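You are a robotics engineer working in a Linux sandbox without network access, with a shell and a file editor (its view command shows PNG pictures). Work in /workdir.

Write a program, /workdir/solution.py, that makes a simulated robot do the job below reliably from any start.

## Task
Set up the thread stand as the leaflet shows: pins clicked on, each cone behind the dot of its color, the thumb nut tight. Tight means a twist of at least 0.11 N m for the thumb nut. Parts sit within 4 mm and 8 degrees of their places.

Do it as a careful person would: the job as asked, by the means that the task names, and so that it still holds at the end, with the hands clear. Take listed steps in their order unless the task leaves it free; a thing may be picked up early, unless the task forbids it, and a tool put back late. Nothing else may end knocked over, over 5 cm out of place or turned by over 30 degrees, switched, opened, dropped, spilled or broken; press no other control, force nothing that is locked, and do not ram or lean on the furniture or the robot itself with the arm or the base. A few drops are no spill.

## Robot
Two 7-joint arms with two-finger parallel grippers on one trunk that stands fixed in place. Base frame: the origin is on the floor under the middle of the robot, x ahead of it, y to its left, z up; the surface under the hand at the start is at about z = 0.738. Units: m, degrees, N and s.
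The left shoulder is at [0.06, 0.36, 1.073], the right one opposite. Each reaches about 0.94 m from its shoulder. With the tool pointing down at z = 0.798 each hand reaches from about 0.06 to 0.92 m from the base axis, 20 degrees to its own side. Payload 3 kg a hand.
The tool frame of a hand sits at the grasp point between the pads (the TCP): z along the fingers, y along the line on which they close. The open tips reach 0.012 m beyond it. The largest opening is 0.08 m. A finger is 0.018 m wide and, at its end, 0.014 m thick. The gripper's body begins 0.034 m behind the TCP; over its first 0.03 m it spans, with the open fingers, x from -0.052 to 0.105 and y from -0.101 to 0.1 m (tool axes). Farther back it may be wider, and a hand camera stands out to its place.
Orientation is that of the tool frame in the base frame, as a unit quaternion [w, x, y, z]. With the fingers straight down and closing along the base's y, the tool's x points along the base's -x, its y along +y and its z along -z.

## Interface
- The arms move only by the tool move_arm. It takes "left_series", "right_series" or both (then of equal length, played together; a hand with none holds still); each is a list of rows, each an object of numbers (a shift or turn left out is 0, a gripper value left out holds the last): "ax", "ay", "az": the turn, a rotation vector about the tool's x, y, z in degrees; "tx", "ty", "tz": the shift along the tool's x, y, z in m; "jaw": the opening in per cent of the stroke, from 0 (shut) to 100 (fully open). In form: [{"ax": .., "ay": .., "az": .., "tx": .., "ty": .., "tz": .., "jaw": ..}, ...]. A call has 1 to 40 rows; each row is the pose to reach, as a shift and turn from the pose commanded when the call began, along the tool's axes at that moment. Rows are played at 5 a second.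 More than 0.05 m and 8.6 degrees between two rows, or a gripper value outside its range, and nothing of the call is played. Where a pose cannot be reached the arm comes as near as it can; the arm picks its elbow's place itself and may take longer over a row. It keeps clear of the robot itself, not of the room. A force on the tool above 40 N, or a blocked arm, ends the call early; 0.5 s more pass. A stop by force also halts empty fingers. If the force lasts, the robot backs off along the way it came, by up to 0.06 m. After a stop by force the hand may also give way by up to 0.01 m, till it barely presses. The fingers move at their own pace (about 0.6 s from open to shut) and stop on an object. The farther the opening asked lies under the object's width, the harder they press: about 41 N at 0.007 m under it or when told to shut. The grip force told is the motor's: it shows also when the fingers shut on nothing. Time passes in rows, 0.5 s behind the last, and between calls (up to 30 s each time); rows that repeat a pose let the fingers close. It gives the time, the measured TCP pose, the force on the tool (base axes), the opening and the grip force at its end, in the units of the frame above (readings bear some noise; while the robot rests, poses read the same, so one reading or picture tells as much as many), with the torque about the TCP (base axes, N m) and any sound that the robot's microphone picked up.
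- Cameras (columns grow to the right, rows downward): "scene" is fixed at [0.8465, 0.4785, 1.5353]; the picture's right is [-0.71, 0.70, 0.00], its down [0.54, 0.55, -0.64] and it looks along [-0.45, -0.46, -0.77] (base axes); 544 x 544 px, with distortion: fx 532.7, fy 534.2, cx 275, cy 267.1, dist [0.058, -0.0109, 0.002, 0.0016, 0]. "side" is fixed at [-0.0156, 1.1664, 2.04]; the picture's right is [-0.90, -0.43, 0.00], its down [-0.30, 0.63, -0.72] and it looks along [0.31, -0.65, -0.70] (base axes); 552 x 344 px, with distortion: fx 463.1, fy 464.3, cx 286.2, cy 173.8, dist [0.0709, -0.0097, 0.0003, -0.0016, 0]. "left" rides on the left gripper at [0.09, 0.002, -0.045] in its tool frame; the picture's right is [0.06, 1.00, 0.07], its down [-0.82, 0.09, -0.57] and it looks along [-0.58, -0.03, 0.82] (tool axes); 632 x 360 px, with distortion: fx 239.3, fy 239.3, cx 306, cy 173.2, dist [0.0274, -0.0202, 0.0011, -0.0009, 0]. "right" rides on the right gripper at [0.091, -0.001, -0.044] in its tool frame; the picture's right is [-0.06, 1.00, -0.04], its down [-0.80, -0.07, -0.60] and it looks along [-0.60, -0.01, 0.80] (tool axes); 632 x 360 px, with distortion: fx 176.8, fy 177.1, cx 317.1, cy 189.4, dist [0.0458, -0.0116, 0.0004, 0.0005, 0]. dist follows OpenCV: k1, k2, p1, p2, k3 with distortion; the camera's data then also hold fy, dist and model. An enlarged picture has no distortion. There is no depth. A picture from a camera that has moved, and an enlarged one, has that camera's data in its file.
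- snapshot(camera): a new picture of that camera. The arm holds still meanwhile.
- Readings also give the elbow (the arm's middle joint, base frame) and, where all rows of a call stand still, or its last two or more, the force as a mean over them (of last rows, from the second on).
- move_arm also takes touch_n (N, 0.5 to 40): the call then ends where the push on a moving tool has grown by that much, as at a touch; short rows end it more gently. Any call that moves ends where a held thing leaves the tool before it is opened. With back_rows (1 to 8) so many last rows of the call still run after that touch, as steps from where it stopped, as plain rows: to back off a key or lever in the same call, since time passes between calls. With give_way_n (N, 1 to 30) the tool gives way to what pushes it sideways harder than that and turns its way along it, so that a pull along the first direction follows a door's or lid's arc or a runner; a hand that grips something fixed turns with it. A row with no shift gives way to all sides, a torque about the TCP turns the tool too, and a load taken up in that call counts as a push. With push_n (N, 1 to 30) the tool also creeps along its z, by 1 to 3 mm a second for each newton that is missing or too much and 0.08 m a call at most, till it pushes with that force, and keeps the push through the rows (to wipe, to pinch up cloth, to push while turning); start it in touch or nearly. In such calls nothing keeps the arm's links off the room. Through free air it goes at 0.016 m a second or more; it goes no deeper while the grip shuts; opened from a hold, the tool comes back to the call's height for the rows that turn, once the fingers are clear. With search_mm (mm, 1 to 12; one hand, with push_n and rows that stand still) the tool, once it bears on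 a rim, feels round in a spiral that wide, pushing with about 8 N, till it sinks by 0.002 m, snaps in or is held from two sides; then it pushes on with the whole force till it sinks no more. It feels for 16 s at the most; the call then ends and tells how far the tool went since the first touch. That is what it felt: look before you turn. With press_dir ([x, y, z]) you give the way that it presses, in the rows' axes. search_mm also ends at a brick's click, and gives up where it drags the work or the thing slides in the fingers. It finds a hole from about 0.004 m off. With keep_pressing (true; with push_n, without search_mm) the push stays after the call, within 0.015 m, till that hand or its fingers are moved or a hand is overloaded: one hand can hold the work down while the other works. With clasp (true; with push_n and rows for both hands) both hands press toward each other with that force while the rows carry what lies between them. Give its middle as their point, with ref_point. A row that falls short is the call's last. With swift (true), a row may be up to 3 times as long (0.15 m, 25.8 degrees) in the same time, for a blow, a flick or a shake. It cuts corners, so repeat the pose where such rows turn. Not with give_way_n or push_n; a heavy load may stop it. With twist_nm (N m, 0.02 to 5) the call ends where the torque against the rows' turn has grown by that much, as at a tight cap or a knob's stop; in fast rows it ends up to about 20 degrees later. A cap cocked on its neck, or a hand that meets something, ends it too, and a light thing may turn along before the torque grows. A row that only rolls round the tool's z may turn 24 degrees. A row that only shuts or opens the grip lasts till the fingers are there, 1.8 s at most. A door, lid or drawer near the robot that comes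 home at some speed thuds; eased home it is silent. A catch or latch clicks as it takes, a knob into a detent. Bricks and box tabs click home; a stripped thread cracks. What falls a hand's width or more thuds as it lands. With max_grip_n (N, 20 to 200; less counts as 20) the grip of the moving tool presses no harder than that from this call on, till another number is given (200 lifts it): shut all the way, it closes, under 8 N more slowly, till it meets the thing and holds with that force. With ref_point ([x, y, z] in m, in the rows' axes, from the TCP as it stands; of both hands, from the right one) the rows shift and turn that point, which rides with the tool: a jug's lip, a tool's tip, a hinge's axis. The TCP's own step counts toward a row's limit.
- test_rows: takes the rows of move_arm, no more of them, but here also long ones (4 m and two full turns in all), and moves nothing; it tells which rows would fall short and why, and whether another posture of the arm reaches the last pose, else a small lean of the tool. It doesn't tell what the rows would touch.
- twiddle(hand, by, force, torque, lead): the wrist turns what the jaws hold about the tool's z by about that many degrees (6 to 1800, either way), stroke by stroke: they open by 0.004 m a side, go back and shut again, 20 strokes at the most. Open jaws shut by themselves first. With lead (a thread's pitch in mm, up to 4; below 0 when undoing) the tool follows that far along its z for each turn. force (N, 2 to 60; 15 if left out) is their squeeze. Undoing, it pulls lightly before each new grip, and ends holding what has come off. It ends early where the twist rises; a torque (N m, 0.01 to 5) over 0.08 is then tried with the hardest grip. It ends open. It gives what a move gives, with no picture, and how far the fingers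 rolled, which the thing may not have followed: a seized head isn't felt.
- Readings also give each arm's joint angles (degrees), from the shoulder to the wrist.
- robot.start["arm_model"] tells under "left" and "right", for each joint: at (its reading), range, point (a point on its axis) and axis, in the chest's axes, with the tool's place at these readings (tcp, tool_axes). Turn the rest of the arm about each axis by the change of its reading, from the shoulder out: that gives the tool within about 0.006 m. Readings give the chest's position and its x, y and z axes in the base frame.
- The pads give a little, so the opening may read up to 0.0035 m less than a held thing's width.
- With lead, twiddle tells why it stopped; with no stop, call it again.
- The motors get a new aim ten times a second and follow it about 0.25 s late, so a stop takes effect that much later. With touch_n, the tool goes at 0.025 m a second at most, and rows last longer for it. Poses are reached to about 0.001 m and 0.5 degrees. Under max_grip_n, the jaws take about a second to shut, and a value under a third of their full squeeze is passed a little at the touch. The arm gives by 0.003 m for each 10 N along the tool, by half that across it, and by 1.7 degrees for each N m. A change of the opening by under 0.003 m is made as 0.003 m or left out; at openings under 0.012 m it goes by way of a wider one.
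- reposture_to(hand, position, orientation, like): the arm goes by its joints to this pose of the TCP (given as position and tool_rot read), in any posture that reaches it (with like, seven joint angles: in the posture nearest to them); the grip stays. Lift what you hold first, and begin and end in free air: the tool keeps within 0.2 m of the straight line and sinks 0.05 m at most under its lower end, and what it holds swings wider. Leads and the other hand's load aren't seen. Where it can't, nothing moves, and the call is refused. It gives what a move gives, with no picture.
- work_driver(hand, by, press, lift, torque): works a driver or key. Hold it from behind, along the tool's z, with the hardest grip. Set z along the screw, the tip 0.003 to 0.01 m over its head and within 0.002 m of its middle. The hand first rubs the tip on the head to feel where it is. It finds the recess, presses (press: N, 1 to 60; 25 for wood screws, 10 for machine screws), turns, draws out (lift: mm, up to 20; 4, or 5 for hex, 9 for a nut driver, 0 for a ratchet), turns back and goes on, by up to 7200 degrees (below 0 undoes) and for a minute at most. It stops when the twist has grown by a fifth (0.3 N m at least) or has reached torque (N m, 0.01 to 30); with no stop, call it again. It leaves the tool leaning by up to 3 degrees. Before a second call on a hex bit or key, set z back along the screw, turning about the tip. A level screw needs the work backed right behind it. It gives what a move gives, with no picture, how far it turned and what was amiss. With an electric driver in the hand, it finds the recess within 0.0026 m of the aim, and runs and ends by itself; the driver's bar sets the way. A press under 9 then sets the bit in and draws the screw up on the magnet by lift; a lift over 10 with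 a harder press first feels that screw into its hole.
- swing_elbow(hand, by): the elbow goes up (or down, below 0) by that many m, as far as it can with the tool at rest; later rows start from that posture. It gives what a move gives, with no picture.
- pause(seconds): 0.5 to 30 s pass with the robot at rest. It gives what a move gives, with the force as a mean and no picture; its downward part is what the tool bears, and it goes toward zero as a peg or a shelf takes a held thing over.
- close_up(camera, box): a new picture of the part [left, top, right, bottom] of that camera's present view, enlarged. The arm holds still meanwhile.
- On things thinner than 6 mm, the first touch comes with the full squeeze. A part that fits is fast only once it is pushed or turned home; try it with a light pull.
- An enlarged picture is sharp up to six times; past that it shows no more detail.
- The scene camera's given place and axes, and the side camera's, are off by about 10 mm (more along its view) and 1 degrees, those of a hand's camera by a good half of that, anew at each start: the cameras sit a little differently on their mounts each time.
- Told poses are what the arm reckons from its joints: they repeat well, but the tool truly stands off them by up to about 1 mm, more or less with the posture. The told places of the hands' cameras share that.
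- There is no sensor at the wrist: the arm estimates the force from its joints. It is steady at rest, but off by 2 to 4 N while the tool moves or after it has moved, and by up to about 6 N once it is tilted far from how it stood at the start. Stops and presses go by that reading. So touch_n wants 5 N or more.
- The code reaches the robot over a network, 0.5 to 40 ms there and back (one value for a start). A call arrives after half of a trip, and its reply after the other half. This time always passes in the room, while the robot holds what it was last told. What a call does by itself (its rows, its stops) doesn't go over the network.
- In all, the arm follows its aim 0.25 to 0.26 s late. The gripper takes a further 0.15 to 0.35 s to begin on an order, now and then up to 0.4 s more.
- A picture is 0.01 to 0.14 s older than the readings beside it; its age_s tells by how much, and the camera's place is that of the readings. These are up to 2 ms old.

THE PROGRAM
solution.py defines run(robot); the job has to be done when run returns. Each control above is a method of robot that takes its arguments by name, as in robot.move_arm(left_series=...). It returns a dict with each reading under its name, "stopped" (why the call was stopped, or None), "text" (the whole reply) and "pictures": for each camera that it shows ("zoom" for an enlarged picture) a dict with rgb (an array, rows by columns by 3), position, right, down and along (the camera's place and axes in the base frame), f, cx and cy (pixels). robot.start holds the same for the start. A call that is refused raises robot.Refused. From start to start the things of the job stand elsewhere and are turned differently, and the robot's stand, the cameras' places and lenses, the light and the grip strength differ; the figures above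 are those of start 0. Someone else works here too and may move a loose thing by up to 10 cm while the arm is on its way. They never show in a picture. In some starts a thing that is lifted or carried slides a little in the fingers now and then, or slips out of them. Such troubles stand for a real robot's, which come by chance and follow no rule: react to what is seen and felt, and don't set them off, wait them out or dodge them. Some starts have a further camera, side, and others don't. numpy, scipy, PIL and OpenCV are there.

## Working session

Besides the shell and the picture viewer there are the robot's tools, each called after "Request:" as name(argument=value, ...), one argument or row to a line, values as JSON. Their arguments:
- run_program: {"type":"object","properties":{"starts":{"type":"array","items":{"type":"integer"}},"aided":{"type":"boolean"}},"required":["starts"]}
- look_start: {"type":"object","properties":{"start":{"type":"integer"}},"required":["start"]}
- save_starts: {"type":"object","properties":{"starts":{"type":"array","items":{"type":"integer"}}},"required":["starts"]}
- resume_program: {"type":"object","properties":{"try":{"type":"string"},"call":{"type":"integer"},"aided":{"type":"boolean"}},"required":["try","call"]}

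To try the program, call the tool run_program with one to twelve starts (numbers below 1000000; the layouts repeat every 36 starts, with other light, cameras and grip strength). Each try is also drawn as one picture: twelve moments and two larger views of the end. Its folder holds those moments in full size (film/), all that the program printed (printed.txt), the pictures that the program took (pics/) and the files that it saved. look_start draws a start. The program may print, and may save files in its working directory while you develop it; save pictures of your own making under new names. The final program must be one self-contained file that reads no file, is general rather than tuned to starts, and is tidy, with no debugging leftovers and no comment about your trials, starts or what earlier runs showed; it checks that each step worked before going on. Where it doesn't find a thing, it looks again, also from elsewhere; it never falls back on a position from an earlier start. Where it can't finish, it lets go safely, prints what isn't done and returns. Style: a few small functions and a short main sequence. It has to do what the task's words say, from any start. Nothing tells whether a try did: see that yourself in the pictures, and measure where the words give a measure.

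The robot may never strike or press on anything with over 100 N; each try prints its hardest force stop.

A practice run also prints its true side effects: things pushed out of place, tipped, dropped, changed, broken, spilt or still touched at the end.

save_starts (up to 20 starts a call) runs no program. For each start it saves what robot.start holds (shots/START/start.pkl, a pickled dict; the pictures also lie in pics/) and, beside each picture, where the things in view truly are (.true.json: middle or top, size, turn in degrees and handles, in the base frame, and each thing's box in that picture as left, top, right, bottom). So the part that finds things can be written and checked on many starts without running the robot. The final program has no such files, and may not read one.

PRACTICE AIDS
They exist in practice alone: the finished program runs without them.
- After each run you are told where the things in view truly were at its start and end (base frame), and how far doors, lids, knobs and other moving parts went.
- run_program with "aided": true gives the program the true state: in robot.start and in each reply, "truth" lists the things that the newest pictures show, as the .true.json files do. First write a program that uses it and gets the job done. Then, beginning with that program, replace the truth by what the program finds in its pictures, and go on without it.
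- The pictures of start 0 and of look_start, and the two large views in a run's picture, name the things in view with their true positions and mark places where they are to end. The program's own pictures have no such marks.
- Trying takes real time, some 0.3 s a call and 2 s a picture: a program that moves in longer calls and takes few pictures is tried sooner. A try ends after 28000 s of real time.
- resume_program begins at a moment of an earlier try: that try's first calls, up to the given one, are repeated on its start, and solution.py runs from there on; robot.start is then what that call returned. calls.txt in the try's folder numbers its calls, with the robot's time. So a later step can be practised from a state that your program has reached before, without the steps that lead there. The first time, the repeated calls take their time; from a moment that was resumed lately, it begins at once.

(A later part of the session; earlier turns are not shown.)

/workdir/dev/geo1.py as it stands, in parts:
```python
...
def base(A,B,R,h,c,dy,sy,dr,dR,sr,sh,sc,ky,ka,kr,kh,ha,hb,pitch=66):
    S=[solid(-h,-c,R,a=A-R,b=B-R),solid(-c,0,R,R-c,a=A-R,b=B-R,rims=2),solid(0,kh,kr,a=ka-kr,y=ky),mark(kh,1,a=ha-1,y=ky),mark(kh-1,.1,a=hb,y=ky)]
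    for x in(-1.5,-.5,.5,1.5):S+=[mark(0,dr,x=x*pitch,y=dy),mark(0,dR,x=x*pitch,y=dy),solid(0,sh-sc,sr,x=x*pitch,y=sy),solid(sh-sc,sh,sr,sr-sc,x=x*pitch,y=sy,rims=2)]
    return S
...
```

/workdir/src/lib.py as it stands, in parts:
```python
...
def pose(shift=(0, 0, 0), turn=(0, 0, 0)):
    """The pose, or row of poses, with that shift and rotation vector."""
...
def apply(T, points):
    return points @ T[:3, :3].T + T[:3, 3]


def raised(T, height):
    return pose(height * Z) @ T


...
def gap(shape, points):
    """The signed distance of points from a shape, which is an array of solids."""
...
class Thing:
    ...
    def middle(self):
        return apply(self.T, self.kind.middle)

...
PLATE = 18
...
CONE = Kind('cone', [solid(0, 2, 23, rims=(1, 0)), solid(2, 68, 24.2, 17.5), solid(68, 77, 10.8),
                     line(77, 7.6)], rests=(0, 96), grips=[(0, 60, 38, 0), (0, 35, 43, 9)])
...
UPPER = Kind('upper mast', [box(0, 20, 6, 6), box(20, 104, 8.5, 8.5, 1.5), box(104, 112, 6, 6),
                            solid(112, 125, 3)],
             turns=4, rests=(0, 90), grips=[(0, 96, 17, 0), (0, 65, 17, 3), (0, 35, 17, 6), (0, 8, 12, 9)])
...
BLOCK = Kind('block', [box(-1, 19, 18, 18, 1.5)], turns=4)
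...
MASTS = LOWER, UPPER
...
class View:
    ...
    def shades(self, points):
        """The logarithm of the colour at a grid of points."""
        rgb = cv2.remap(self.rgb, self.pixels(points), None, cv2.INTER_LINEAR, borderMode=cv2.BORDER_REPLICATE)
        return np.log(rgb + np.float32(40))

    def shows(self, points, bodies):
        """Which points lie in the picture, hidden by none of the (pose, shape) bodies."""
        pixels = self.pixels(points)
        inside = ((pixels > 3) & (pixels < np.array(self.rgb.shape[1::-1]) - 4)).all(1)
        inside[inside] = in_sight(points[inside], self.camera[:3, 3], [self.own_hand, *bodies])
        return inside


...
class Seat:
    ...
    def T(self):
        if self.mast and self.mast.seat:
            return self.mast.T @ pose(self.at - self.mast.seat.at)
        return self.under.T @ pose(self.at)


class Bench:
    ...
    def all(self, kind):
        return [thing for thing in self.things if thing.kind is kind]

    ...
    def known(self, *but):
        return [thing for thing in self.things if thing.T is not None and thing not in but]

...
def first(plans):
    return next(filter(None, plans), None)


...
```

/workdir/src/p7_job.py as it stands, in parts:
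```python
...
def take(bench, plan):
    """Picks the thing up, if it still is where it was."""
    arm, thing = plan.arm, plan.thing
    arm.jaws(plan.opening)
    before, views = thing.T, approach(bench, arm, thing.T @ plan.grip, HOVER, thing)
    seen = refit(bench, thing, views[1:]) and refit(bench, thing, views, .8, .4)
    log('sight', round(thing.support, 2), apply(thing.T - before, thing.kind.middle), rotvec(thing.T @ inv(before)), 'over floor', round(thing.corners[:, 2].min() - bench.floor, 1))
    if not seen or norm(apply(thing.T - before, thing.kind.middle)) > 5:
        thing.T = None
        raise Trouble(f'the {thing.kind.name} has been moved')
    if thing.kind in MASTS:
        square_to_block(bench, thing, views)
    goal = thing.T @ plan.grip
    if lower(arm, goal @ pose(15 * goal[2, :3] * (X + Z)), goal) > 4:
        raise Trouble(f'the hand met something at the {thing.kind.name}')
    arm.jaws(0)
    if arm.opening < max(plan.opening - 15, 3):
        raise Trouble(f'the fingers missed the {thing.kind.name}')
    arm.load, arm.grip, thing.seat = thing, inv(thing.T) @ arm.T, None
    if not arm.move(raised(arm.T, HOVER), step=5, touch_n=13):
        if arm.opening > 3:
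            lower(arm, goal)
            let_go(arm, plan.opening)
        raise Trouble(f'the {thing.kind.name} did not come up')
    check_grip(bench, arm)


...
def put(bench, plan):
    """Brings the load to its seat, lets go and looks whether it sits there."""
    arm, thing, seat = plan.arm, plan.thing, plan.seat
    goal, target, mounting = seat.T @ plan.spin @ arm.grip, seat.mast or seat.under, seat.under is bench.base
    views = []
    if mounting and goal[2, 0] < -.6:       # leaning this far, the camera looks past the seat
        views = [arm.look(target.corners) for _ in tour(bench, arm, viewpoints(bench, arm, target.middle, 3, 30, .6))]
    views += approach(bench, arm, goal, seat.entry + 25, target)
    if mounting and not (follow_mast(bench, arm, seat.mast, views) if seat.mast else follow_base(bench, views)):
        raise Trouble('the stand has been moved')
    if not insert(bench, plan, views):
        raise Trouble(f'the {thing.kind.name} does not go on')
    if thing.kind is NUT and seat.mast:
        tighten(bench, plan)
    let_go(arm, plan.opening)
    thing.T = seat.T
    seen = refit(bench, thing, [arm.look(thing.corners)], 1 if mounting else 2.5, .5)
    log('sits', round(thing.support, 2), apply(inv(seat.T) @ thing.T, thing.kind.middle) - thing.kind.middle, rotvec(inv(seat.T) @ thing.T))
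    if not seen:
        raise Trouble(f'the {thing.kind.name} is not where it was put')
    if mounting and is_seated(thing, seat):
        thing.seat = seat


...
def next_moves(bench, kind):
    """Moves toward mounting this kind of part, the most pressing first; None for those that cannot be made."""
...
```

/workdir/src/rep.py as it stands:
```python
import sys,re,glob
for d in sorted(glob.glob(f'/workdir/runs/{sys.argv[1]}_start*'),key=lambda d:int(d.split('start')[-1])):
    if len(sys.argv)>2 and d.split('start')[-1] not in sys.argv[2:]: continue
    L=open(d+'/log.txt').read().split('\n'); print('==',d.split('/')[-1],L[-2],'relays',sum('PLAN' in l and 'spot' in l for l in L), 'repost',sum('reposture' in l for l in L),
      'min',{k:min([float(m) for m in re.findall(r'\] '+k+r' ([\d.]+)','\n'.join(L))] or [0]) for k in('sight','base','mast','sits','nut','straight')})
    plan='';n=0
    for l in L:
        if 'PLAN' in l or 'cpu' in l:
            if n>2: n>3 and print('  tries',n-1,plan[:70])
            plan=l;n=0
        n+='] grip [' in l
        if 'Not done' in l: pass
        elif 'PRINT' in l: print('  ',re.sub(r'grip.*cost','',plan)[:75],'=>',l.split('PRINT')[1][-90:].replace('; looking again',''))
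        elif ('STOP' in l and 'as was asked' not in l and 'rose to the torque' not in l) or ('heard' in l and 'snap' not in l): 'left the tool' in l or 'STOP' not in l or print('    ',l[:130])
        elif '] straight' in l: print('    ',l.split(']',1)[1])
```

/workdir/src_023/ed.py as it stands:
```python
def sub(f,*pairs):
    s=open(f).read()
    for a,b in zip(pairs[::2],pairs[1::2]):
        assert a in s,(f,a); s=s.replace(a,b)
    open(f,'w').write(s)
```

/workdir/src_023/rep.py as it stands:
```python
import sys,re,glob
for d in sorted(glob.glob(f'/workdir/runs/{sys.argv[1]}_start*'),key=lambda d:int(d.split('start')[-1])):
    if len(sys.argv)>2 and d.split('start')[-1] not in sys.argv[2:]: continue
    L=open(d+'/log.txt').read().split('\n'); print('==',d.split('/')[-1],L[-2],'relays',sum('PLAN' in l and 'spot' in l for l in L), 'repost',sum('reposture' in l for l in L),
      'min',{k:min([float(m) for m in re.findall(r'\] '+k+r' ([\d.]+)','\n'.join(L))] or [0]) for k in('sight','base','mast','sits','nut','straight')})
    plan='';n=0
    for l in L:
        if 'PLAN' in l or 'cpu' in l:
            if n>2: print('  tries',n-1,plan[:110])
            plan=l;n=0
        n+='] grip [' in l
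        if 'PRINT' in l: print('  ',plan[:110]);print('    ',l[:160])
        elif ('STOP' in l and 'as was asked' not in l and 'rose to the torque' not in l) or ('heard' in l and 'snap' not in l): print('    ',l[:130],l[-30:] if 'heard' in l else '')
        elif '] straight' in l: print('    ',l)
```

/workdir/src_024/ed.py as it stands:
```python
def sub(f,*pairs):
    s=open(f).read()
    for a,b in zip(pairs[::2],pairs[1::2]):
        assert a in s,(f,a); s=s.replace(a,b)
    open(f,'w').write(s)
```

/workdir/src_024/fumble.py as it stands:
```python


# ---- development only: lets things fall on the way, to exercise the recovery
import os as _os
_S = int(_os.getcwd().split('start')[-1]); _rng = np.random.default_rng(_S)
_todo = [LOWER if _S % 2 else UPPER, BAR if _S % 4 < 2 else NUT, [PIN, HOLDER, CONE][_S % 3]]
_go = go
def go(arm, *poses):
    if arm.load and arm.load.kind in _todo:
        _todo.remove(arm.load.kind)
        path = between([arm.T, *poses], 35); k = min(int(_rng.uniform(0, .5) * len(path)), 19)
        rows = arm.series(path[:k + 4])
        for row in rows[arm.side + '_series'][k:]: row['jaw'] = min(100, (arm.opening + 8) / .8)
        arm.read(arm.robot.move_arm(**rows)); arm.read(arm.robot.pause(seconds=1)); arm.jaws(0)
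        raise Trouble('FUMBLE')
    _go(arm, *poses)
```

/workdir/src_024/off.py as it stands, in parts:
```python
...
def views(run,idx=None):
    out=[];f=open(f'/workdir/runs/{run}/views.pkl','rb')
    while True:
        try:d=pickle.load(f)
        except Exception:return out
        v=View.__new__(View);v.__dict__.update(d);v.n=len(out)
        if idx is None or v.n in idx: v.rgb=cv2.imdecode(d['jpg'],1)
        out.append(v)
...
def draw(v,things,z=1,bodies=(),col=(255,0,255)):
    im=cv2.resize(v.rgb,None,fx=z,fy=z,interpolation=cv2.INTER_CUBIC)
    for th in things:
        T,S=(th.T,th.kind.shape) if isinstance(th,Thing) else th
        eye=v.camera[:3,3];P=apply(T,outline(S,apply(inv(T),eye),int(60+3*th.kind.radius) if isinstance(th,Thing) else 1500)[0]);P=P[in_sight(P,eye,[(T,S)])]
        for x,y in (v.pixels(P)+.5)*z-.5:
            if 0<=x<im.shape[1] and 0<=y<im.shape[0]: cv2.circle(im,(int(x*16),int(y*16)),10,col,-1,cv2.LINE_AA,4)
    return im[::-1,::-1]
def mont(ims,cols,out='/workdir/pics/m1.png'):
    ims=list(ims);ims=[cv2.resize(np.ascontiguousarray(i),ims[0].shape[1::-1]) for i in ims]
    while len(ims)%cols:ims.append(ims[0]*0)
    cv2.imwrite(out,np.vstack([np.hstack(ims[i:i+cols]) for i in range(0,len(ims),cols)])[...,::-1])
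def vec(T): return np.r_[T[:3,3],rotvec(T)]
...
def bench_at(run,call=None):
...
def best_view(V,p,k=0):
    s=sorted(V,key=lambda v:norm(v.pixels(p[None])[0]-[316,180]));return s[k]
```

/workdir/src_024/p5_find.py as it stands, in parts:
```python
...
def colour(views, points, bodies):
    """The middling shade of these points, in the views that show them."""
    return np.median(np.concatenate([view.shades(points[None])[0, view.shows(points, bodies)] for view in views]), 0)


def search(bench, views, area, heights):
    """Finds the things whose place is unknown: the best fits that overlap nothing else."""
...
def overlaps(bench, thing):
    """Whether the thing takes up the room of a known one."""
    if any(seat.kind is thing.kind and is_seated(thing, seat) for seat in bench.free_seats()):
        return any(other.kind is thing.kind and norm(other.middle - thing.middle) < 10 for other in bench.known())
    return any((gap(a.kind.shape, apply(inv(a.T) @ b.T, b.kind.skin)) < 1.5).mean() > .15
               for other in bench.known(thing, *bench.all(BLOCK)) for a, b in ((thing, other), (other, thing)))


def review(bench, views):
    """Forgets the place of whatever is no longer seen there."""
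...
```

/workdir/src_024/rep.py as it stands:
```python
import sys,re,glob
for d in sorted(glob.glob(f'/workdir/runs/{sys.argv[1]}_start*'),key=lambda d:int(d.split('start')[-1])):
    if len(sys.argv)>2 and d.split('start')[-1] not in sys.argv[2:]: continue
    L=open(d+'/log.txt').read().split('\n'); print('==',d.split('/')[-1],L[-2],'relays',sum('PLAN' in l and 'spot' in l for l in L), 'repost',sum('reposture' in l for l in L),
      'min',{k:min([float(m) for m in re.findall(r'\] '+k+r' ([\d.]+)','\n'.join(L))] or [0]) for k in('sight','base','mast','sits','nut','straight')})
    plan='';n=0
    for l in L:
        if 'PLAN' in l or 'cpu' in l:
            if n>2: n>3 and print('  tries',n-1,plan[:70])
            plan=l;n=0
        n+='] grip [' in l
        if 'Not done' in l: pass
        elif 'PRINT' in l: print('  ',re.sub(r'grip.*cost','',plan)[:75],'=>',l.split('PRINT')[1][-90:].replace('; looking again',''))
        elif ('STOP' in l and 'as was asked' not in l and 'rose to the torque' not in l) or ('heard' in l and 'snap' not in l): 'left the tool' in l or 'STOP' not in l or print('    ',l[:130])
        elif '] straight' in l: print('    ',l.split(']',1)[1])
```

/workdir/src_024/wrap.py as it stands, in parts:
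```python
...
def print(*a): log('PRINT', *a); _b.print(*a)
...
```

```bash
cd /workdir/src; python rep.py 025; cat > a.py <<'E'
from off import *
b=bench_at('025_start110')
for t in b.all(CONE): print(t.middle.round(), (np.exp(t.colour)-40).round())
for s in b.seats:
    if s.kind is CONE: print(s.at,(np.exp(s.colour)-40).round())
V=views('025_start110',range(0,80))[:80]
v=best_view(V,b.base.middle)
mont([draw(best_view(V,b.base.middle,k),[]) for k in range(2)]+[draw(best_view(V,b.all(CONE)[k].middle),[]) for k in range(2)],2)
E
python a.py; grep -n "PLAN cone\|PRINT" ../runs/025_start110/log.txt | cut -c1-150
```

```text
== 025_start100 [1672|c1043|v401] cpu 274 relays 3 repost 1 min {'sight': 0.55, 'base': 0.55, 'mast': 0.58, 'sits': 0.67, 'nut': 0.74, 'straight': 0.71}
   [149|c138|v66] PLAN guide bar [ 724. -181. 769.] right lean -0  12 -> ('spo =>  FUMBLE
   [464|c353|v163] PLAN pin [554. -19. 765.] left lean -60  12 -> [ 33 -18 0] =>  it found no way there; nothing moved
   [724|c534|v226] PLAN holder [ 342. -113. 773.] left lean 15  6 -> [-99 -18  =>  FUMBLE
   [1202|c827|v324] PLAN upper mast [ 557. -331. 820.] right lean -0  3 -> [ 0 =>  FUMBLE
      straight 0.71 [ 0.1 -0. -1.5]
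== 025_start104 [1598|c1053|v411] cpu 307 relays 3 repost 0 min {'sight': 0.04, 'base': 0.57, 'mast': 0, 'sits': 0.69, 'nut': 0, 'straight': 0}
   [148|c136|v66] PLAN pin [608. 134. 781.] left lean -0  3 -> [ 33 -18 0] =>  the left hand was stopped on its way
   [274|c217|v101] PLAN pin [609. 131. 781.] left lean -0  3 -> [ 33 -18 0] =>  the pin did not come up
   [637|c433|v173] PLAN holder [434. -16. 761.] right lean -0  4 -> [ 33 -18 1 =>  the right hand was stopped on its way
   [733|c513|v208] PLAN holder [ 498. -107. 761.] right lean -0  4 -> [ 33 -18 =>  the holder has been moved
   [1038|c688|v270] PLAN cone [806. 218. 779.] left lean -0  3 -> [-99 -18 17] =>  FUMBLE
   [1370|c891|v340] PLAN upper mast [ 583. -277. 805.] right lean -0  3 -> [ 0 =>  FUMBLE
   [1460|c969|v375] PLAN upper mast [ 691. -123. 750.] right lean -85  21 -> ( =>  the hand met something at the upper mast
   [1573|c1046|v409] PLAN upper mast [ 691. -123. 751.] left lean 85  22 -> (' =>  the hand met something at the upper mast
   [1573|c1046|v409] PLAN upper mast [ 691. -123. 751.] left lean 85  22 -> (' => 'too many troubles') ^^^^^^^^^^^^^^^^^^^^^^^^^^^^^^^^^^^^^^ SystemError: too many troubles
== 025_start110 [1610|c1179|v506] cpu 332 relays 2 repost 1 min {'sight': 0.56, 'base': 0.52, 'mast': 0, 'sits': 0.71, 'nut': 0, 'straight': 0}
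   [594|c384|v135] PLAN cone [792. 189. 781.] left lean -0  3 -> [ 99 -18 17] =>  FUMBLE
   [948|c615|v215] PLAN upper mast [ 649. -231. 806.] right lean -0  3 -> [ 0  =>  FUMBLE
   [948|c615|v215] PLAN upper mast [ 649. -231. 806.] right lean -0  3 -> [ 0  =>  the next upper mast cannot be found or reached
   [948|c615|v215] PLAN upper mast [ 649. -231. 806.] right lean -0  3 -> [ 0  =>  the next upper mast cannot be found or reached
   [948|c615|v215] PLAN upper mast [ 649. -231. 806.] right lean -0  3 -> [ 0  => 'too many troubles') ^^^^^^^^^^^^^^^^^^^^^^^^^^^^^^^^^^^^^^ SystemError: too many troubles
== 025_start114 [1569|c953|v349] cpu 219 relays 2 repost 1 min {'sight': 0.7, 'base': 0.46, 'mast': 0.64, 'sits': 0.71, 'nut': 0.76, 'straight': 0.76}
   [146|c135|v66] PLAN pin [615. 112. 786.] left lean -0  3 -> [ 33 -18 0] =>  FUMBLE
   [421|c297|v122] PLAN pin [703. 225. 755.] left lean -60  10 -> [ 99 -18 0] =>  it found no way there; nothing moved
   [955|c630|v230] PLAN upper mast [ 638. -231. 810.] right lean -0  3 -> [ 0  =>  FUMBLE
   [1223|c821|v300] PLAN thumb nut [ 562. -223. 755.] right lean -0  4 -> [ 0  =>  FUMBLE
      straight 0.76 [ 0. -0. -2.4]
[843. 315. 780.] [24. 43. 79.]
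[792. 189. 781.] [31. 35. 35.]
[885. 164. 781.] [134. 112.  34.]
[877. 233. 781.] [99. 32. 25.]
[-99 -18  17] [195.  76.  57.]
[-33 -18  17] [ 72. 115. 207.]
[ 33 -18  17] [225. 221. 107.]
[ 99 -18  17] [57. 58. 66.]
142:[594|c384|v135] PLAN cone [792. 189. 781.] left lean -0 grip [ 0. 0. 60.] open 49 cost 3 -> [ 99 -18 17]
149:[625|c402|v138] PRINT FUMBLE; looking again
155:[702|c471|v170] PLAN cone [843. 315. 781.] left lean -0 grip [ 0. 0. 60.] open 49 cost 3 -> [ 99 -18 17]
166:[756|c493|v177] PLAN cone [877. 233. 781.] left lean -15 grip [ 0. 0. 60.] open 49 cost 4 -> [-99 -18 17]
177:[788|c514|v184] PLAN cone [885. 164. 781.] left lean -15 grip [ 0. 0. 60.] open 49 cost 5 -> [ 33 -18 17]
188:[820|c535|v191] PLAN cone [557. 102. 763.] left lean 97 grip [-0. 0. 60.] open 49 cost 18 -> ('spot', ([849., 190., 767.]))
198:[851|c556|v198] PLAN cone [830. 222. 762.] left lean -52 grip [ 0. 0. 60.] open 49 cost 15 -> [-33 -18 17]
230:[968|c629|v218] PRINT FUMBLE; looking again
258:[1267|c899|v362] PRINT the next upper mast cannot be found or reached; looking again
298:[1610|c1179|v506] PRINT the next upper mast cannot be found or reached; looking again
299:[1610|c1179|v506] PRINT _Robot(robot)) ~~~~^^^^^^^^^^^^^^^ File "solution.py", line 1297, in run assemble(bench) ~~~~~~~~^^^^^^^ File "solution.py
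```

View /workdir/pics/m1.png

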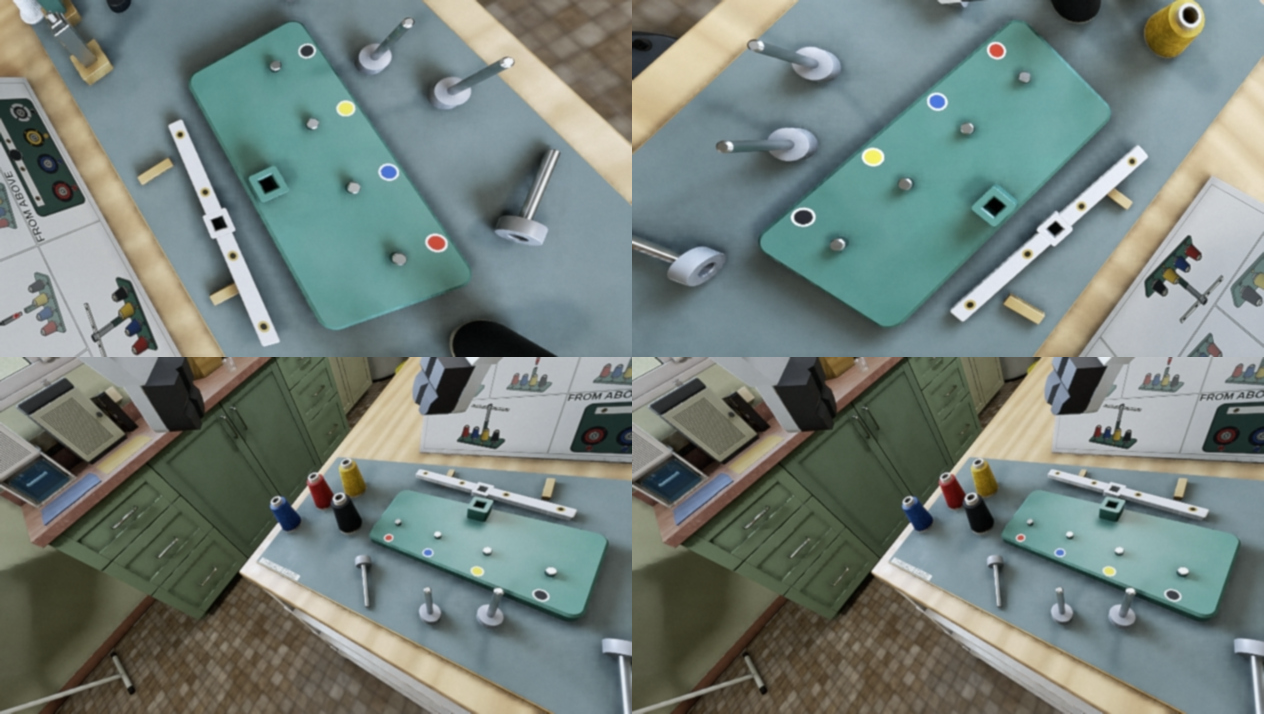

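```bash
cd /workdir/src; cat > a.py <<'E'
from off import *
from itertools import permutations
b=bench_at('025_start110',471)
for t in b.all(CONE): print(t.middle.round(), (np.exp(t.colour)-40).round())
seen=set();rows=[]
for f in glob.glob('/workdir/runs/02[1-5]*/scene_*.pkl'):
    sc=pickle.load(open(f,'rb'))
    C=[c for c in sc.get('colours',[]) if c is not None]
    if len(C)!=8: continue
    C=np.array(C);key=C.tobytes()
    if key in seen: continue
    seen.add(key);r=[]
    for w in (1,.3,0):
        D=C-(1-w)*C.mean(1,keepdims=True)
        M=cdist(D[:4],D[4:],'sqeuclidean')
        D0=C-C.mean(1,keepdims=True);ref=tuple(linear_sum_assignment(cdist(D0[:4],D0[4:],'sqeuclidean'))[1])
        r.append(min(M[range(4),p].sum() for p in permutations(range(4)) if p!=ref)-M[range(4),ref].sum())
    M=cdist(D0[:4],D0[4:]);r.append(min(np.delete(M[i],ref[i]).min()-M[i,ref[i]] for i in range(4)))
    rows.append(r)
rows=np.array(rows);print(len(rows));print(np.percentile(rows,[0,2,10,50],axis=0))
E
python a.py
```

```text
[843. 315. 781.] [23. 43. 77.]
[557. 102. 763.] [53. 58. 64.]
[885. 164. 781.] [134. 110.  36.]
[877. 233. 781.] [101.  33.  27.]
90
[[-0.06  0.23  0.17 -0.01]
 [ 0.48  0.23  0.18  0.01]
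 [ 0.71  0.27  0.19  0.13]
 [ 0.97  0.37  0.3   0.24]]
```

```bash
cd /workdir/src; python - <<'E'
from ed import sub
sub('p5_find.py','''    """The middling shade of these points, in the views that show them."""
    return np.median(np.concatenate([view.shades(points[None])[0, view.shows(points, bodies)] for view in views]), 0)
''','''    """The middling shade of these points in the views that show them; brightness counts little in it."""
    shade = np.median(np.concatenate([view.shades(points[None])[0, view.shows(points, bodies)] for view in views]), 0)
    return shade - .75 * shade.mean()
''')
E
grep -n "STOP\|heard" ../runs/025_start104/log.txt | grep -v "snap\|as was asked" | cut -c1-220; tail -22 ../runs/025_start104/log.txt | grep -v survey | cut -c1-200; grep survey ../runs/025_start110/log.txt | tail -6 | sed 's/.*lower mast/lower/'; cat > a.py <<'E'
from off import *
V=views('025_start104',[375,376,409,410])
W=views('025_start110',range(218,250))[218:250]
mont([draw(V[k],[]) for k in (376,410)]+[draw(best_view(W,np.array([647,-87,770.]),k),[]) for k in (0,1)],2)
E
python a.py
```

```text
16:[199|c149|v69] move_arm STOP stopped in row 4 (left hand): the held thing left the tool; the commanded pose is now the measured one
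27:[313|c226|v103] move_arm STOP stopped in row 12 (left hand): the held thing left the tool; the commanded pose is now the measured one
127:[665|c448|v176] move_arm STOP stopped in row 8 (right hand): the held thing left the tool; the commanded pose is now the measured one ['heard: thud']
210:[1075|c705|v273] move_arm ['heard: thud']
287:[1390|c903|v343] move_arm ['heard: thud']
[1460|c969|v375] PLAN upper mast [ 691. -123. 750.] right lean -85 grip [-5.4 0. 96. ] open 28 cost 21 -> ('spot', ([449., -57., 750.]))
[1494|c975|v375] joints [ 14. 40. 11. 88. -13. 56. -43.] [-6. 1. 7. -0. -6. 1. 3.] drift 6
[1496|c978|v377] sight 0.66 [-0.4 0. -0.5] [-0.7 -1.1 -0.1] over floor -0.1
[1500|c979|v377] move_arm STOP stopped in row 16 (right hand): the force on the tool changed by as much as was asked; the commanded pose now lies on the row's line, as far along as the tool g
[1500|c979|v377] lower [ 0.7 -0.1 5.7] [0.3 0.1 2. ]
[1500|c979|v377] PRINT the hand met something at the upper mast; looking again
[1500|c979|v377] None
[1542|c1016|v393] elbow left [-21. -38. 13. 120. 8. 97. -10.] [ 7. -76. -5.] [ 400. 360. 1293.]
[1543|c1017|v393] swung [ -3. -37. 2. 120. 1. 96. -2.]
[1560|c1032|v401] elbow right [-18. -38. 11. 120. 7. 96. -8.] [ 3. 93. -2.] [ 400. -360. 1292.]
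[1561|c1033|v401] swung [-18. -38. 11. 120. 7. 96. -8.]
[1573|c1046|v409] base 0.6 [647.2 14.6 759.9] [ -0. -0. -133.7]
[1573|c1046|v409] PLAN upper mast [ 691. -123. 751.] left lean 85 grip [-5.1 -0. 96. ] open 28 cost 22 -> ('spot', ([845., 135., 750.]))
[1592|c1049|v409] joints [ 24. 58. 18. 60. -13. 62. -67.] [-2. 0. 3. -0. -3. 0. 1.] drift 3
[1593|c1052|v411] sight 0.69 [ 0.6 -0.3 -0.2] [ 0.3 0.7 -0.1] over floor 0.1
[1598|c1053|v411] move_arm STOP stopped in row 17 (left hand): the force on the tool changed by as much as was asked; the commanded pose now lies on the row's line, as far along as the tool go
[1598|c1053|v411] lower [0.1 0.1 6. ] [ 1.1 -1.2 -0.2]
[1598|c1053|v411] PRINT the hand met something at the upper mast; looking again
[1598|c1053|v411] PRINT _Robot(robot)) ~~~~^^^^^^^^^^^^^^^ File "solution.py", line 1297, in run assemble(bench) ~~~~~~~~^^^^^^^ File "solution.py", line 1254, in assemble log(halt(mishaps)) ~~~~^^^^^
[1598|c1053|v411] cpu 307
lower', 0.61), ('upper mast', None), ('guide bar', 0.68), ('thumb nut', 0.69)]
lower', 0.62), ('upper mast', None), ('guide bar', 0.64), ('thumb nut', 0.7)]
lower', 0.69), ('upper mast', None), ('guide bar', 0.61), ('thumb nut', 0.68)]
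lower', 0.63), ('upper mast', None), ('guide bar', 0.68), ('thumb nut', 0.69)]
lower', 0.63), ('upper mast', None), ('guide bar', 0.66), ('thumb nut', 0.69)]
lower', 0.7), ('upper mast', None), ('guide bar', 0.64), ('thumb nut', 0.71)]
```

View /workdir/pics/m1.png

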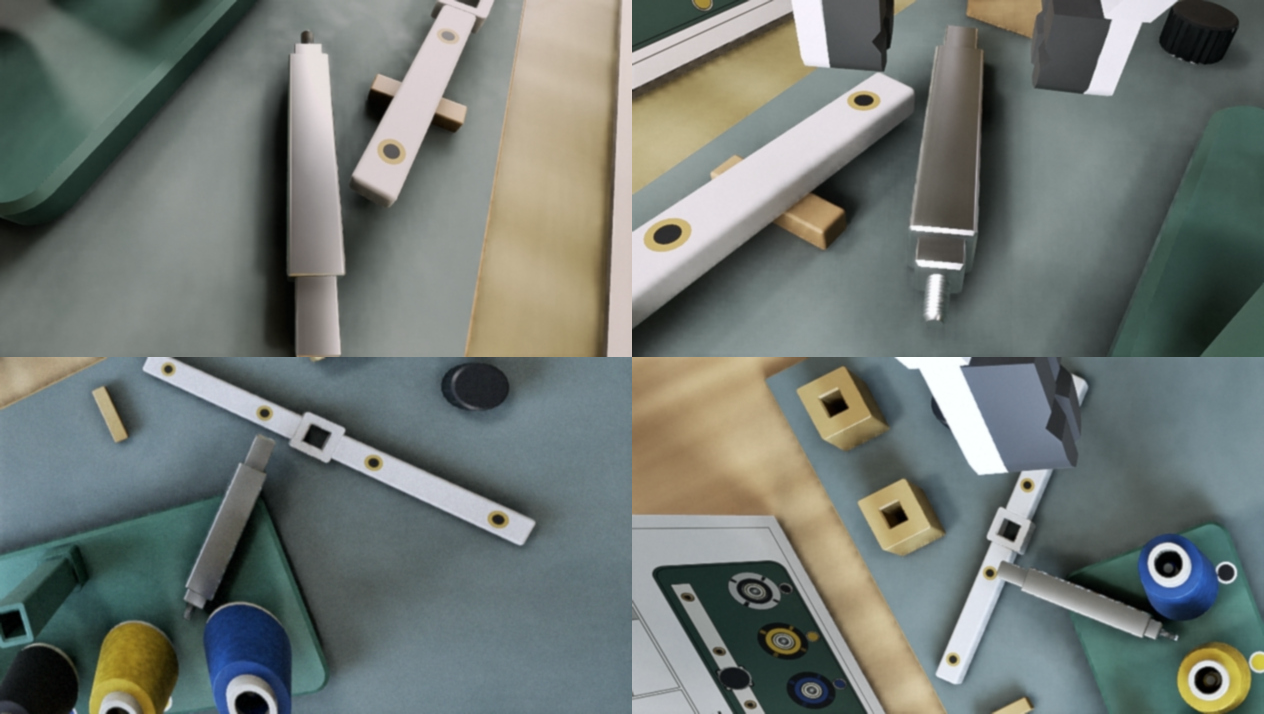

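```bash
cd /workdir/src; python - <<'E'
from ed import sub
sub('p5_find.py','''    return any((gap(a.kind.shape, apply(inv(a.T) @ b.T, b.kind.skin)) < 1.5).mean() > .15
               for other in bench.known(thing, *bench.all(BLOCK)) for a, b in ((thing, other), (other, thing)))
''','''    margins = {other: -1.5 if other is bench.base else 1.5 for other in bench.known(thing, *bench.all(BLOCK))}
    return any((gap(a.kind.shape, apply(inv(a.T) @ b.T, b.kind.skin)) < margin).mean() > .15
               for other, margin in margins.items() for a, b in ((thing, other), (other, thing)))
''')
sub('p7_job.py',"(X + Z)), goal) > 4:","(X + Z)), goal) > 8:")
E
../build.sh wrap.py fumble.py; cat > a.py <<'E'
from off import *
b=bench_at('025_start110',615);V=views('025_start110',range(250,298))[250:298]
b.all(UPPER)[0].T=None
area = raised(b.base.T, -PLATE) @ pose(turn=Z * 180 * (b.base.T[0, 1] < 0))
review(b,V);search(b,V,area,[0,PLATE]);u=b.all(UPPER)[0];print(u.support,u.middle)
p=first(next_moves(b,UPPER));print(p and (p.thing.kind.name,p.cost,vec(p.grip),p.seat.T[:3,3]))
E
python a.py; awk '/c353\|/,/c4[5-6][0-9]\|/' ../runs/025_start100/log.txt | grep -v survey | cut -c1-330;  awk '/c297\|/,/c33[0-9]\|/' ../runs/025_start114/log.txt | grep -A3 "short" | cut -c1-330
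```

```text
0.5349491812869077 [646.85 -87.21 769.62]
('upper mast', np.float64(22.993180519051982), array([-7.68, -0.13, 35.02, -0.  , 70.  , -0.  ]), array([ 439.26, -198.97,  751.33]))
[464|c353|v163] sits 0.88 [-0.7 0.4 -0.8] [0. 0. 0.]
[464|c353|v163] PLAN pin [554. -19. 765.] left lean -60 grip [-11.1 0. 68.2] open 19 cost 12 -> [ 33 -18 0]
[476|c356|v163] elbow right [ 43. -43. -26. 119. -17. 100. 21.] [ 28. -133. -22.] [ 400. -361. 1292.]
[478|c357|v163] swung [ 26. -38. -16. 120. -10. 97. 12.]
[484|c360|v163] joints [ 18. 29. 33. 114. -69. 60. -53.] [-21. 4. 24. -1. -10. 8. 4.] drift 6
[485|c363|v165] sight 0.69 [ 0.4 -0.6 0.3] [-1.1 1.6 0.2] over floor -0.8
[489|c364|v165] lower [-0.3 -0.4 -0. ] [-1.6 0.8 0.1]
[494|c367|v166] grip [((0.8), ([0.1, 0.4, 0.2]), ([ 0.1, -0.4, -0.2])), ((0.76), ([0.1, 0.6, 0.3]), ([ 0.1, -0.5, -0.5]))] 7.0
[510|c378|v169] elbow left [-15. 57. 59. 114. -9. -12. -50.] [ 67. 93. -78.] [ 615. -113. 945.]
[513|c379|v169] swung [-15. 56. 58. 114. -13. -12. -46.]
[513|c379|v169] reposture [-15. 56. 58. 114. -13. -12. -46.]
[515|c380|v169] PRINT it found no way there; nothing moved; looking again
[515|c380|v169] None
[523|c385|v169] elbow left [-129. 45. 150. 119. -21. 102. 24.] [ 40. 125. -29.] [ 401. 360. 1293.]
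[524|c386|v169] swung [-144. 41. 158. 119. -14. 99. 17.]
[558|c427|v193] elbow right [ 22. -38. -14. 120. -8. 97. 10.] [ 7. -65. -5.] [ 400. -359. 1293.]
[559|c428|v193] swung [ 8. -36. -5. 120. -3. 96. 4.]
[571|c437|v197] elbow left [-119. -35. 139. 86. -10. 47. -115.] [-38. -69. -13.] [ 748. 49. 1074.]
[572|c438|v197] swung [-126. -32. 149. 86. -18. 49. -111.]
[572|c442|v201] base 0.65 [ 654.2 -109.4 774.2] [ 0. 0. -129.7]
[572|c442|v201] PLAN pin [ 774. 64. 1065.] left lean -60 grip [-11.2 -0.2 68.9] open 16 cost 6 -> [ 33 -18 0]
[588|c447|v202] elbow left [-116. -39. 138. 68. 29. 102. -64.] [-45. -66. -14.] [ 555. -59. 1074.]
[590|c448|v202] swung [-119. -37. 145. 68. 25. 101. -62.]
[593|c451|v203] elbow left [-112. -51. 131. 58. 57. 80. 25.] [-52. -68. -23.] [ 605. -209. 1076.]
```

```bash
cd /workdir/src; awk '/c442\|/,/c53[0-9]\|/' ../runs/025_start100/log.txt | grep -v "survey\|press\|lower" | cut -c1-170 | head -24;  awk '/c297\|/,/c43[0-9]\|/' ../runs/025_start114/log.txt | grep -v "survey\|press\|lower"| cut -c1-170 | head -24; grep -h -A7 "PLAN.*lean -\(45\|52\|60\).*-> \[" ../runs/02[1-4]*/log.txt | grep "PLAN\|\] base\|\] mast" | sed 's/.*PLAN \([a-z]*\).*lean \(-[0-9]*\).*/\1\2/; s/.*\] \(base\|mast\) \([0-9.]*\).*/\2;/' | tr '\n' ' '
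```

```text
[572|c442|v201] base 0.65 [ 654.2 -109.4 774.2] [ 0. 0. -129.7]
[572|c442|v201] PLAN pin [ 774. 64. 1065.] left lean -60 grip [-11.2 -0.2 68.9] open 16 cost 6 -> [ 33 -18 0]
[588|c447|v202] elbow left [-116. -39. 138. 68. 29. 102. -64.] [-45. -66. -14.] [ 555. -59. 1074.]
[590|c448|v202] swung [-119. -37. 145. 68. 25. 101. -62.]
[593|c451|v203] elbow left [-112. -51. 131. 58. 57. 80. 25.] [-52. -68. -23.] [ 605. -209. 1076.]
[595|c452|v203] swung [-123. -44. 155. 59. 38. 73. 30.]
[599|c455|v204] elbow left [-107. -37. 139. 106. 118. 43. -119.] [-108. -128. -2.] [ 615. -113. 946.]
[600|c456|v204] swung [-112. -34. 146. 106. 116. 40. -121.]
[600|c456|v204] joints [-112. -34. 146. 106. 116. 40. -121.] [-122. -70. 110. 3. 16. 27. 13.] drift 20
[601|c459|v206] base 0.59 [ 654.5 -109.5 774.3] [ -0. 0. -129.6]
[601|c460|v207] grip [((0.63), ([-0.1, 0.3, 0.1]), ([-0.1, -0.6, 0.1])), ((0.63), ([-0.2, 0.3, 0.2]), ([-0.1, -0.2, 0. ]))] 7.0
[606|c462|v207] move_arm STOP stopped in row 6 (left hand): the force on the tool changed by as much as was asked; the commanded pose now lies on the row's line, as far a
[607|c464|v208] grip [((0.7), ([-0. , 0. , -0.1]), ([ 0. , 0.2, -0. ])), ((0.7), ([-0.1, 0. , -0.1]), ([ 0. , 0.5, -0.1]))] 7.0
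[611|c466|v208] move_arm STOP stopped in row 8 (left hand): the force on the tool changed by as much as was asked; the commanded pose now lies on the row's line, as far a
[616|c469|v208] move_arm ['heard: snap']
[620|c473|v209] sits 0.78 [-0.4 0.6 0.3] [ 0. -0. -0.]
[620|c473|v209] PLAN pin [690. 108. 766.] left lean -97 grip [-3. 0. 29.6] open 19 cost 15 -> ('spot', ([538., -15., 771.]))
[635|c476|v209] elbow left [-107. -59. 113. 95. 58. 68. -5.] [ -70. -170. -87.] [680. 108. 896.]
[637|c477|v209] swung [-135. -36. 154. 98. 19. 51. 14.]
[637|c477|v209] joints [-135. -36. 154. 98. 19. 51. 14.] [-154. -68. 151. -1. 22. 2. -13.] drift 20
[639|c480|v211] sight 0.66 [ 0.9 0.5 -1.1] [ 0.1 -0.1 0.1] over floor -1.2
[647|c484|v212] grip [((0.84), ([-0.6, 0.2, -0.7]), ([-0. , 0.8, -0. ])), ((0.84), ([-0.7, 0.2, -0.7]), ([-0. , 0.7, 0. ]))] 7.0
[652|c486|v212] elbow left [-104. -34. 142. 112. 30. 45. -93.] [-78. -89. -16.] [525. -42. 863.]
[653|c487|v212] swung [-109. -32. 148. 112. 26. 43. -91.]
[421|c297|v122] sits 0.84 [-0.3 0.5 -0.8] [-0. -0. -0.]
[421|c297|v122] PLAN pin [703. 225. 755.] left lean -60 grip [-9.6 0. 60.9] open 19 cost 10 -> [ 99 -18 0]
[431|c300|v122] joints [ 10. 26. 6. 116. -70. 31. -71.] [-12. 0. 13. -1. -6. 4. 2.] drift 3
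[433|c303|v124] sight 0.74 [-0.9 0.3 -0.2] [ 0.3 -0.3 -1.1] over floor -0.2
[441|c307|v125] grip [((0.79), ([0.4, 0.1, 0.2]), ([-0. , -0. , 0.1])), ((0.77), ([ 0.6, 0. , -0.1]), ([-0.1, -0.4, 0.1]))] 6.8999999999999995
[459|c318|v128] elbow left [-15. 46. 49. 127. -16. -28. -32.] [ 92. 105. -76.] [594. -39. 928.]
[460|c319|v128] swung [ -5. 41. 34. 125. -32. -31. -9.]
[460|c319|v128] reposture [ -5. 41. 34. 125. -32. -31. -9.]
[462|c320|v128] PRINT it found no way there; nothing moved; looking again
[462|c320|v128] None
[469|c325|v128] elbow left [-116. 52. 146. 118. -28. 106. 33.] [ 74. 198. -54.] [ 399. 360. 1293.]
[471|c326|v128] swung [-153. 39. 164. 120. -10. 98. 13.]
[486|c342|v136] elbow right [-37. -41. 22. 120. 15. 99. -17.] [ 19. 143. -14.] [ 400. -360. 1293.]
[488|c343|v136] swung [ -4. -36. 2. 120. 1. 96. -2.]
[499|c352|v140] elbow left [-102. -16. 140. 107. -29. 51. -93.] [-47. -51. -2.] [ 595. -12. 1075.]
[499|c353|v140] swung [-102. -16. 140. 107. -29. 51. -93.]
[506|c360|v144] elbow left [-129. 46. 150. 119. -21. 102. 25.] [ 42. 155. -31.] [ 401. 360. 1294.]
[507|c361|v144] swung [-143. 41. 157. 120. -15. 99. 17.]
[528|c378|v152] elbow left [-155. -48. 129. 61. 59. 101. 13.] [ 12. -68. -25.] [ 773. 306. 1075.]
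[529|c379|v152] swung [-158. -46. 136. 61. 54. 98. 14.]
[536|c386|v156] elbow left [-119. -42. 125. 86. 10. 43. -134.] [ -36. -110. -32.] [ 801. 152. 1075.]
[537|c387|v156] swung [-138. -32. 152. 85. -17. 44. -119.]
[537|c391|v160] base 0.46 [680.4 13.1 762.2] [ -0. 0. -132.9]
[537|c391|v160] PLAN pin [ 821. 162. 1067.] left lean -60 grip [-10.3 -0.4 60.9] open 16 cost 4 -> [ 99 -18 0]
pin-52 pin-52 0.58; pin-52 pin-52 pin-52 pin-60 pin-60 pin-60 pin-60 pin-52 0.6; pin-52 0.64; pin-52 0.62; pin-60 pin-60 pin-60 pin-60 pin-60 0.51; pin-52 pin-60 0.61; pin-60 pin-60 pin-60 pin-52 pin-60 pin-52 pin-60 pin-52 0.61; pin-52 0.57; pin-60 0.59; pin-52 0.58; pin-60 0.57; pin-60 0.54; pin-52 0.58; pin-60 pin-60 0.63; pin-60 pin-52 pin-60 pin-60 pin-60 pin-60 pin-60 0.73; pin-60 0.48; pin-52 0.42; pin-52 0.41; pin-60 0.62; pin-60 pin-60 pin-52 pin-52 pin-60 pin-60 pin-60 0.61; pin-60 pin-60 0.6; pin-60 pin-60 pin-60 pin-52 pin-52 pin-60 pin-52 pin-52 0.57; pin-60 pin-52 pin-60 pin-60 0.66; pin-52 cone-45 pin-60 pin-60 pin-52 0.44; pin-52 0.63; pin-60 0.73; pin-60 pin-60 0.66; pin-60 pin-52 0.67; upper-60 0.06; upper-60 0; upper-60 0; pin-52 pin-60 pin-60 pin-60 pin-52 cone-60 pin-60 pin-60 upper-52 pin-52 cone-45 pin-60 upper-60 0; pin-52 pin-52 pin-60 pin-60 pin-52 pin-60 0.7; pin-60 pin-60 lower-45 
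```

```bash
cd /workdir/src; python - <<'E'
from ed import sub
sub('p7_job.py',"    if mounting and goal[2, 0] < -.6:       # leaning this far, the camera looks past the seat","    if mounting and thing.kind in MASTS and goal[2, 0] < -.6:       # leaning this far, the camera looks past the seat")
E
for s in 100 114; do grep -A22 "PLAN upper.*lean -[4-6][0-9]" ../runs/025_start$s/log.txt | grep "PLAN\|mast\|lower\|sits" | cut -c1-130 | head -9; done; cat sim.py drop.py drops.sh
```

```text
[1334|c925|v366] PLAN upper mast [ 430. -131. 763.] right lean -60 grip [-6.1 -0. 96.1] open 28 cost 7 -> [ 0 44 92]
[1345|c932|v368] lower [-0.2 0.2 1.5] [-0.1 -0.3 5.9]
[1374|c955|v376] mast 0.81 [-0.2 0.2 -0. ] [-0. 0. -1.]
[1376|c957|v377] lower [ 0.4 -0.2 -0.8] [-1.9 1.4 2. ]
[1379|c958|v377] lower [0. 0.5 0.7] [-2. -0.5 0.2]
[1382|c961|v378] sits 0.67 [-0.1 -0.4 0. ] [ 0. -0. 0.]
[1382|c961|v378] PLAN guide bar [ 598. -224. 779.] right lean -0 grip [-68. 0. 13.6] open 27 cost 7 -> [ 0. 44. 196.5]
[1396|c969|v380] lower [-0.1 0.7 -0.5] [0.4 2. 1.5]
[1414|c983|v385] mast 0.62 [ 0.2 -0.3 0.1] [ 0. 0. -1.2]
[1138|c756|v279] PLAN upper mast [ 489. -163. 753.] right lean -60 grip [-6.3 -0. 96.1] open 28 cost 8 -> [ 0 44 92]
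[1148|c764|v281] lower [0.1 0.6 1.4] [1.6 1.3 1.5]
[1181|c789|v289] mast 0.7 [-0.5 0.2 -0. ] [ 0.2 -0. 0.1]
[1184|c791|v290] lower [-0.2 -0.9 -0.1] [0.9 4. 3.6]
[1186|c792|v290] lower [0.1 0.4 0.6] [-0.7 4.9 3.3]
[1189|c795|v291] sits 0.76 [-0.5 -0.5 0.3] [-0.2 0. -0. ]
[1189|c795|v291] PLAN guide bar [484. -23. 751.] right lean -0 grip [-50. -0.1 13.5] open 27 cost 5 -> [ 0. 44. 196.5]
[1200|c802|v293] lower [-0.2 -0.1 -0.1] [1.9 3.8 0.1]
[1214|c815|v298] mast 0.64 [-0.4 -0.6 0.1] [ 0. 0.1 -0.2]
from off import *
def bench_of(s):
    rs=[os.path.dirname(f) for f in sorted(glob.glob('../runs/*/scene_*.pkl')) if int(re.search(r'start(\d+)',f)[1])==s and len(glob.glob(os.path.dirname(f)+'/scene_*'))>5]
    if rs: return bench_at(os.path.basename(rs[0]))
    class R: start=pickle.load(open(f'../shots/{s}/start.pkl','rb'))
    b=Bench(R);TR=truth(s);B=[t for t in TR if t.kind is BASE][0];b.floor=B.T[2,3]-PLATE
    for t in TR:
        if t.kind is PIN and t.tilt>50:
            t.T=t.T@pose([0,0,40],(96.7-t.tilt)*Y)@pose([0,0,-40]);t.T=raised(t.T,b.floor-t.corners[:,2].min())
        if t.kind is BAR:t.T=upright(t.T)
        for k in [t.kind]+[BLOCK]*(t.kind in MASTS): m=next(x for x in b.all(k) if x.T is None);m.T=t.T
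        if t.kind is CONE: m.colour=[['red','blue','yellow','black'].index(t.name.split()[0])]
    for i in range(4): b.seats[8+i].colour=[i]
    b.workers=[a for a in b.arms if norm(a.shoulder-B.middle)<930]
    b.mat=ConvexHull(b.cloud()[:,:2]);b.supports=apply(b.all(BAR)[0].T,BAR.skin)
    return b
def area(b): return b.base.T@pose(turn=Z*180*(b.base.T[0,1]<0))
def random_bench(seed):
    r=np.random.default_rng(seed)
    while True:
        a,b=(bench_of(int(k)) for k in r.integers(36,size=2)); L,=b.all(LEAFLET)
        if L.T is None: c=bench_of(int(r.choice([0,1,2,3,4,5,6,7,9,11,12,23]))); L.T=area(b)@inv(area(c))@c.all(LEAFLET)[0].T
        if cdist(apply(L.T,LEAFLET.skin)[:,:2],b.cloud(L)[:,:2]).min()<10: continue
        M=area(a)@pose([*r.normal(size=2)*12,0],r.normal()*4*Z)@inv(area(b)); M[2,3]=0
        for t in b.known(): t.T=M@t.T
        for t in b.all(PIN):
            old=t.T
            for _ in range(30):
                t.T=pose([*apply(old,PIN.middle)[:2],b.floor],r.uniform(0,360)*Z)@resting(PIN,97*(r.random()<.65))
                if cdist(apply(t.T,PIN.skin)[:,:2],b.cloud(t)[:,:2]).min()>12: break
            else: t.T=old
        b.mat=ConvexHull(b.cloud(L)[:,:2]);b.supports=apply(b.all(BAR)[0].T,BAR.skin)
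        b.workers=[x for x in b.arms if norm(x.shoulder-b.base.middle)<930]
        if max(min(norm(x.shoulder-t.middle) for x in b.arms) for t in b.known(L))<950: return b
def desc(p):
    a=np.degrees(np.arccos(np.clip(-p.grip[2,2],-1,1)))*np.sign(p.grip[2,0])
    return f"{p.arm.side[0]}{round(a) or ''}"+(f"x{p.grip[0,3]:.0f}" if p.thing.kind is BAR else '')+f":{p.cost:.0f}"
def play(b,until=None,limit=45):
    o=[];last=None
    for _ in range(limit):
        F=[s for s in b.free_seats() if any(t.T is not None and not t.seat for t in b.all(s.kind))]
        if not F or F[0].kind is until: return o
        kind=F[0].kind
        if kind is not last:o.append('|');last=kind
        p=first(next_moves(b,kind))
        if not p: return o+['FAIL-'+kind.name]
        relay=p.seat.under is not b.base
        if relay or p.cost>6: o.append(p.thing.kind.name[:3]*(p.thing.kind is not kind)+('>' if p.seat.T[2,2]>.5 else '_')*relay+desc(p))
        p.thing.T=p.seat.T;p.thing.seat=None if relay else p.seat
    return o+['FAIL-loop']
if __name__=='__main__':
  for s in map(int,sys.argv[1:]):
    t0=time.time();b=bench_of(s) if s<1000 else random_bench(s)
    print(s,*play(b),f'{time.time()-t0:.0f}s',flush=True)
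from sim import *
RUNS=[os.path.basename(d) for d in sorted(glob.glob('../runs/02[123]_start*'))]
def scenario(seed):
    r=np.random.default_rng(seed)
    while True:
        run=r.choice(RUNS);kind=[PIN,HOLDER,CONE,LOWER,UPPER,BAR,NUT][seed%7]
        P=re.findall(r'\|c(\d+)\|v\d+\] PLAN '+kind.name+r' \[([-\d. ]+)\]',open(f'../runs/{run}/log.txt').read())
        if not P: continue
        call,at=P[r.integers(len(P))];b=bench_at(run,int(call));at=np.array(at.split(),float)
        if len(b.known())<len(b.things) or at[2]>900: continue
        t=min(b.all(kind),key=lambda t:norm(t.middle-at));goal=seats_for(b,t)[0].T[:3,3];old=t.T
        moved=r.random()<.35 and kind not in MASTS
        tilt={PIN:[97,97,97,0],HOLDER:[0,0,104,104],CONE:[0,0,96],BAR:[0],NUT:[0]}.get(kind,[90]);tilt=r.choice(tilt)
        for _ in range(30):
            a=r.uniform(0,6.3)
            if moved: T=pose(r.uniform(50,100)*np.r_[np.cos(a),np.sin(a),0])@old;T=raised(T,b.floor-apply(T,kind.corners)[:,2].min())
            else:
                p=at+(goal-at)*max(r.uniform(-.3,.7),0)+r.normal(size=3)*(40 if tilt else 20)
                T=pose([*p[:2],b.floor],(rotvec(old)[2]+r.normal()*20 if kind is BAR else r.uniform(0,360))*Z)@resting(kind,tilt)
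            for h in (0,PLATE)[:2-moved]:
                t.T=raised(T,h);l=apply(inv(b.base.T),t.middle)
                if h and (abs(l[0])>125 or abs(l[1])>50): continue
                if min(gap(o.kind.shape,apply(inv(o.T)@t.T,kind.skin)).min() for o in b.known(t))>-.5: return b,t,f"{seed} {run} {kind.name} {'moved' if moved else tilt} h{h} {t.middle[:2].round()} {l[:2].round()}"
            t.T=old
if __name__=='__main__':
    for seed in map(int,sys.argv[1:]):
        b,t,name=scenario(seed);t0=time.time();order=[k for k,*_ in LEAFLET_STEPS]+[None]
        print(name,*play(b,order[order.index(t.kind)+1],25),f'{time.time()-t0:.0f}s',flush=True)
export OMP_NUM_THREADS=1 OPENBLAS_NUM_THREADS=1; out=$1; shift
echo "$@" | tr ' ' '\n' | xargs -P 2 -n 4 python drop.py > $out 2>&1
```

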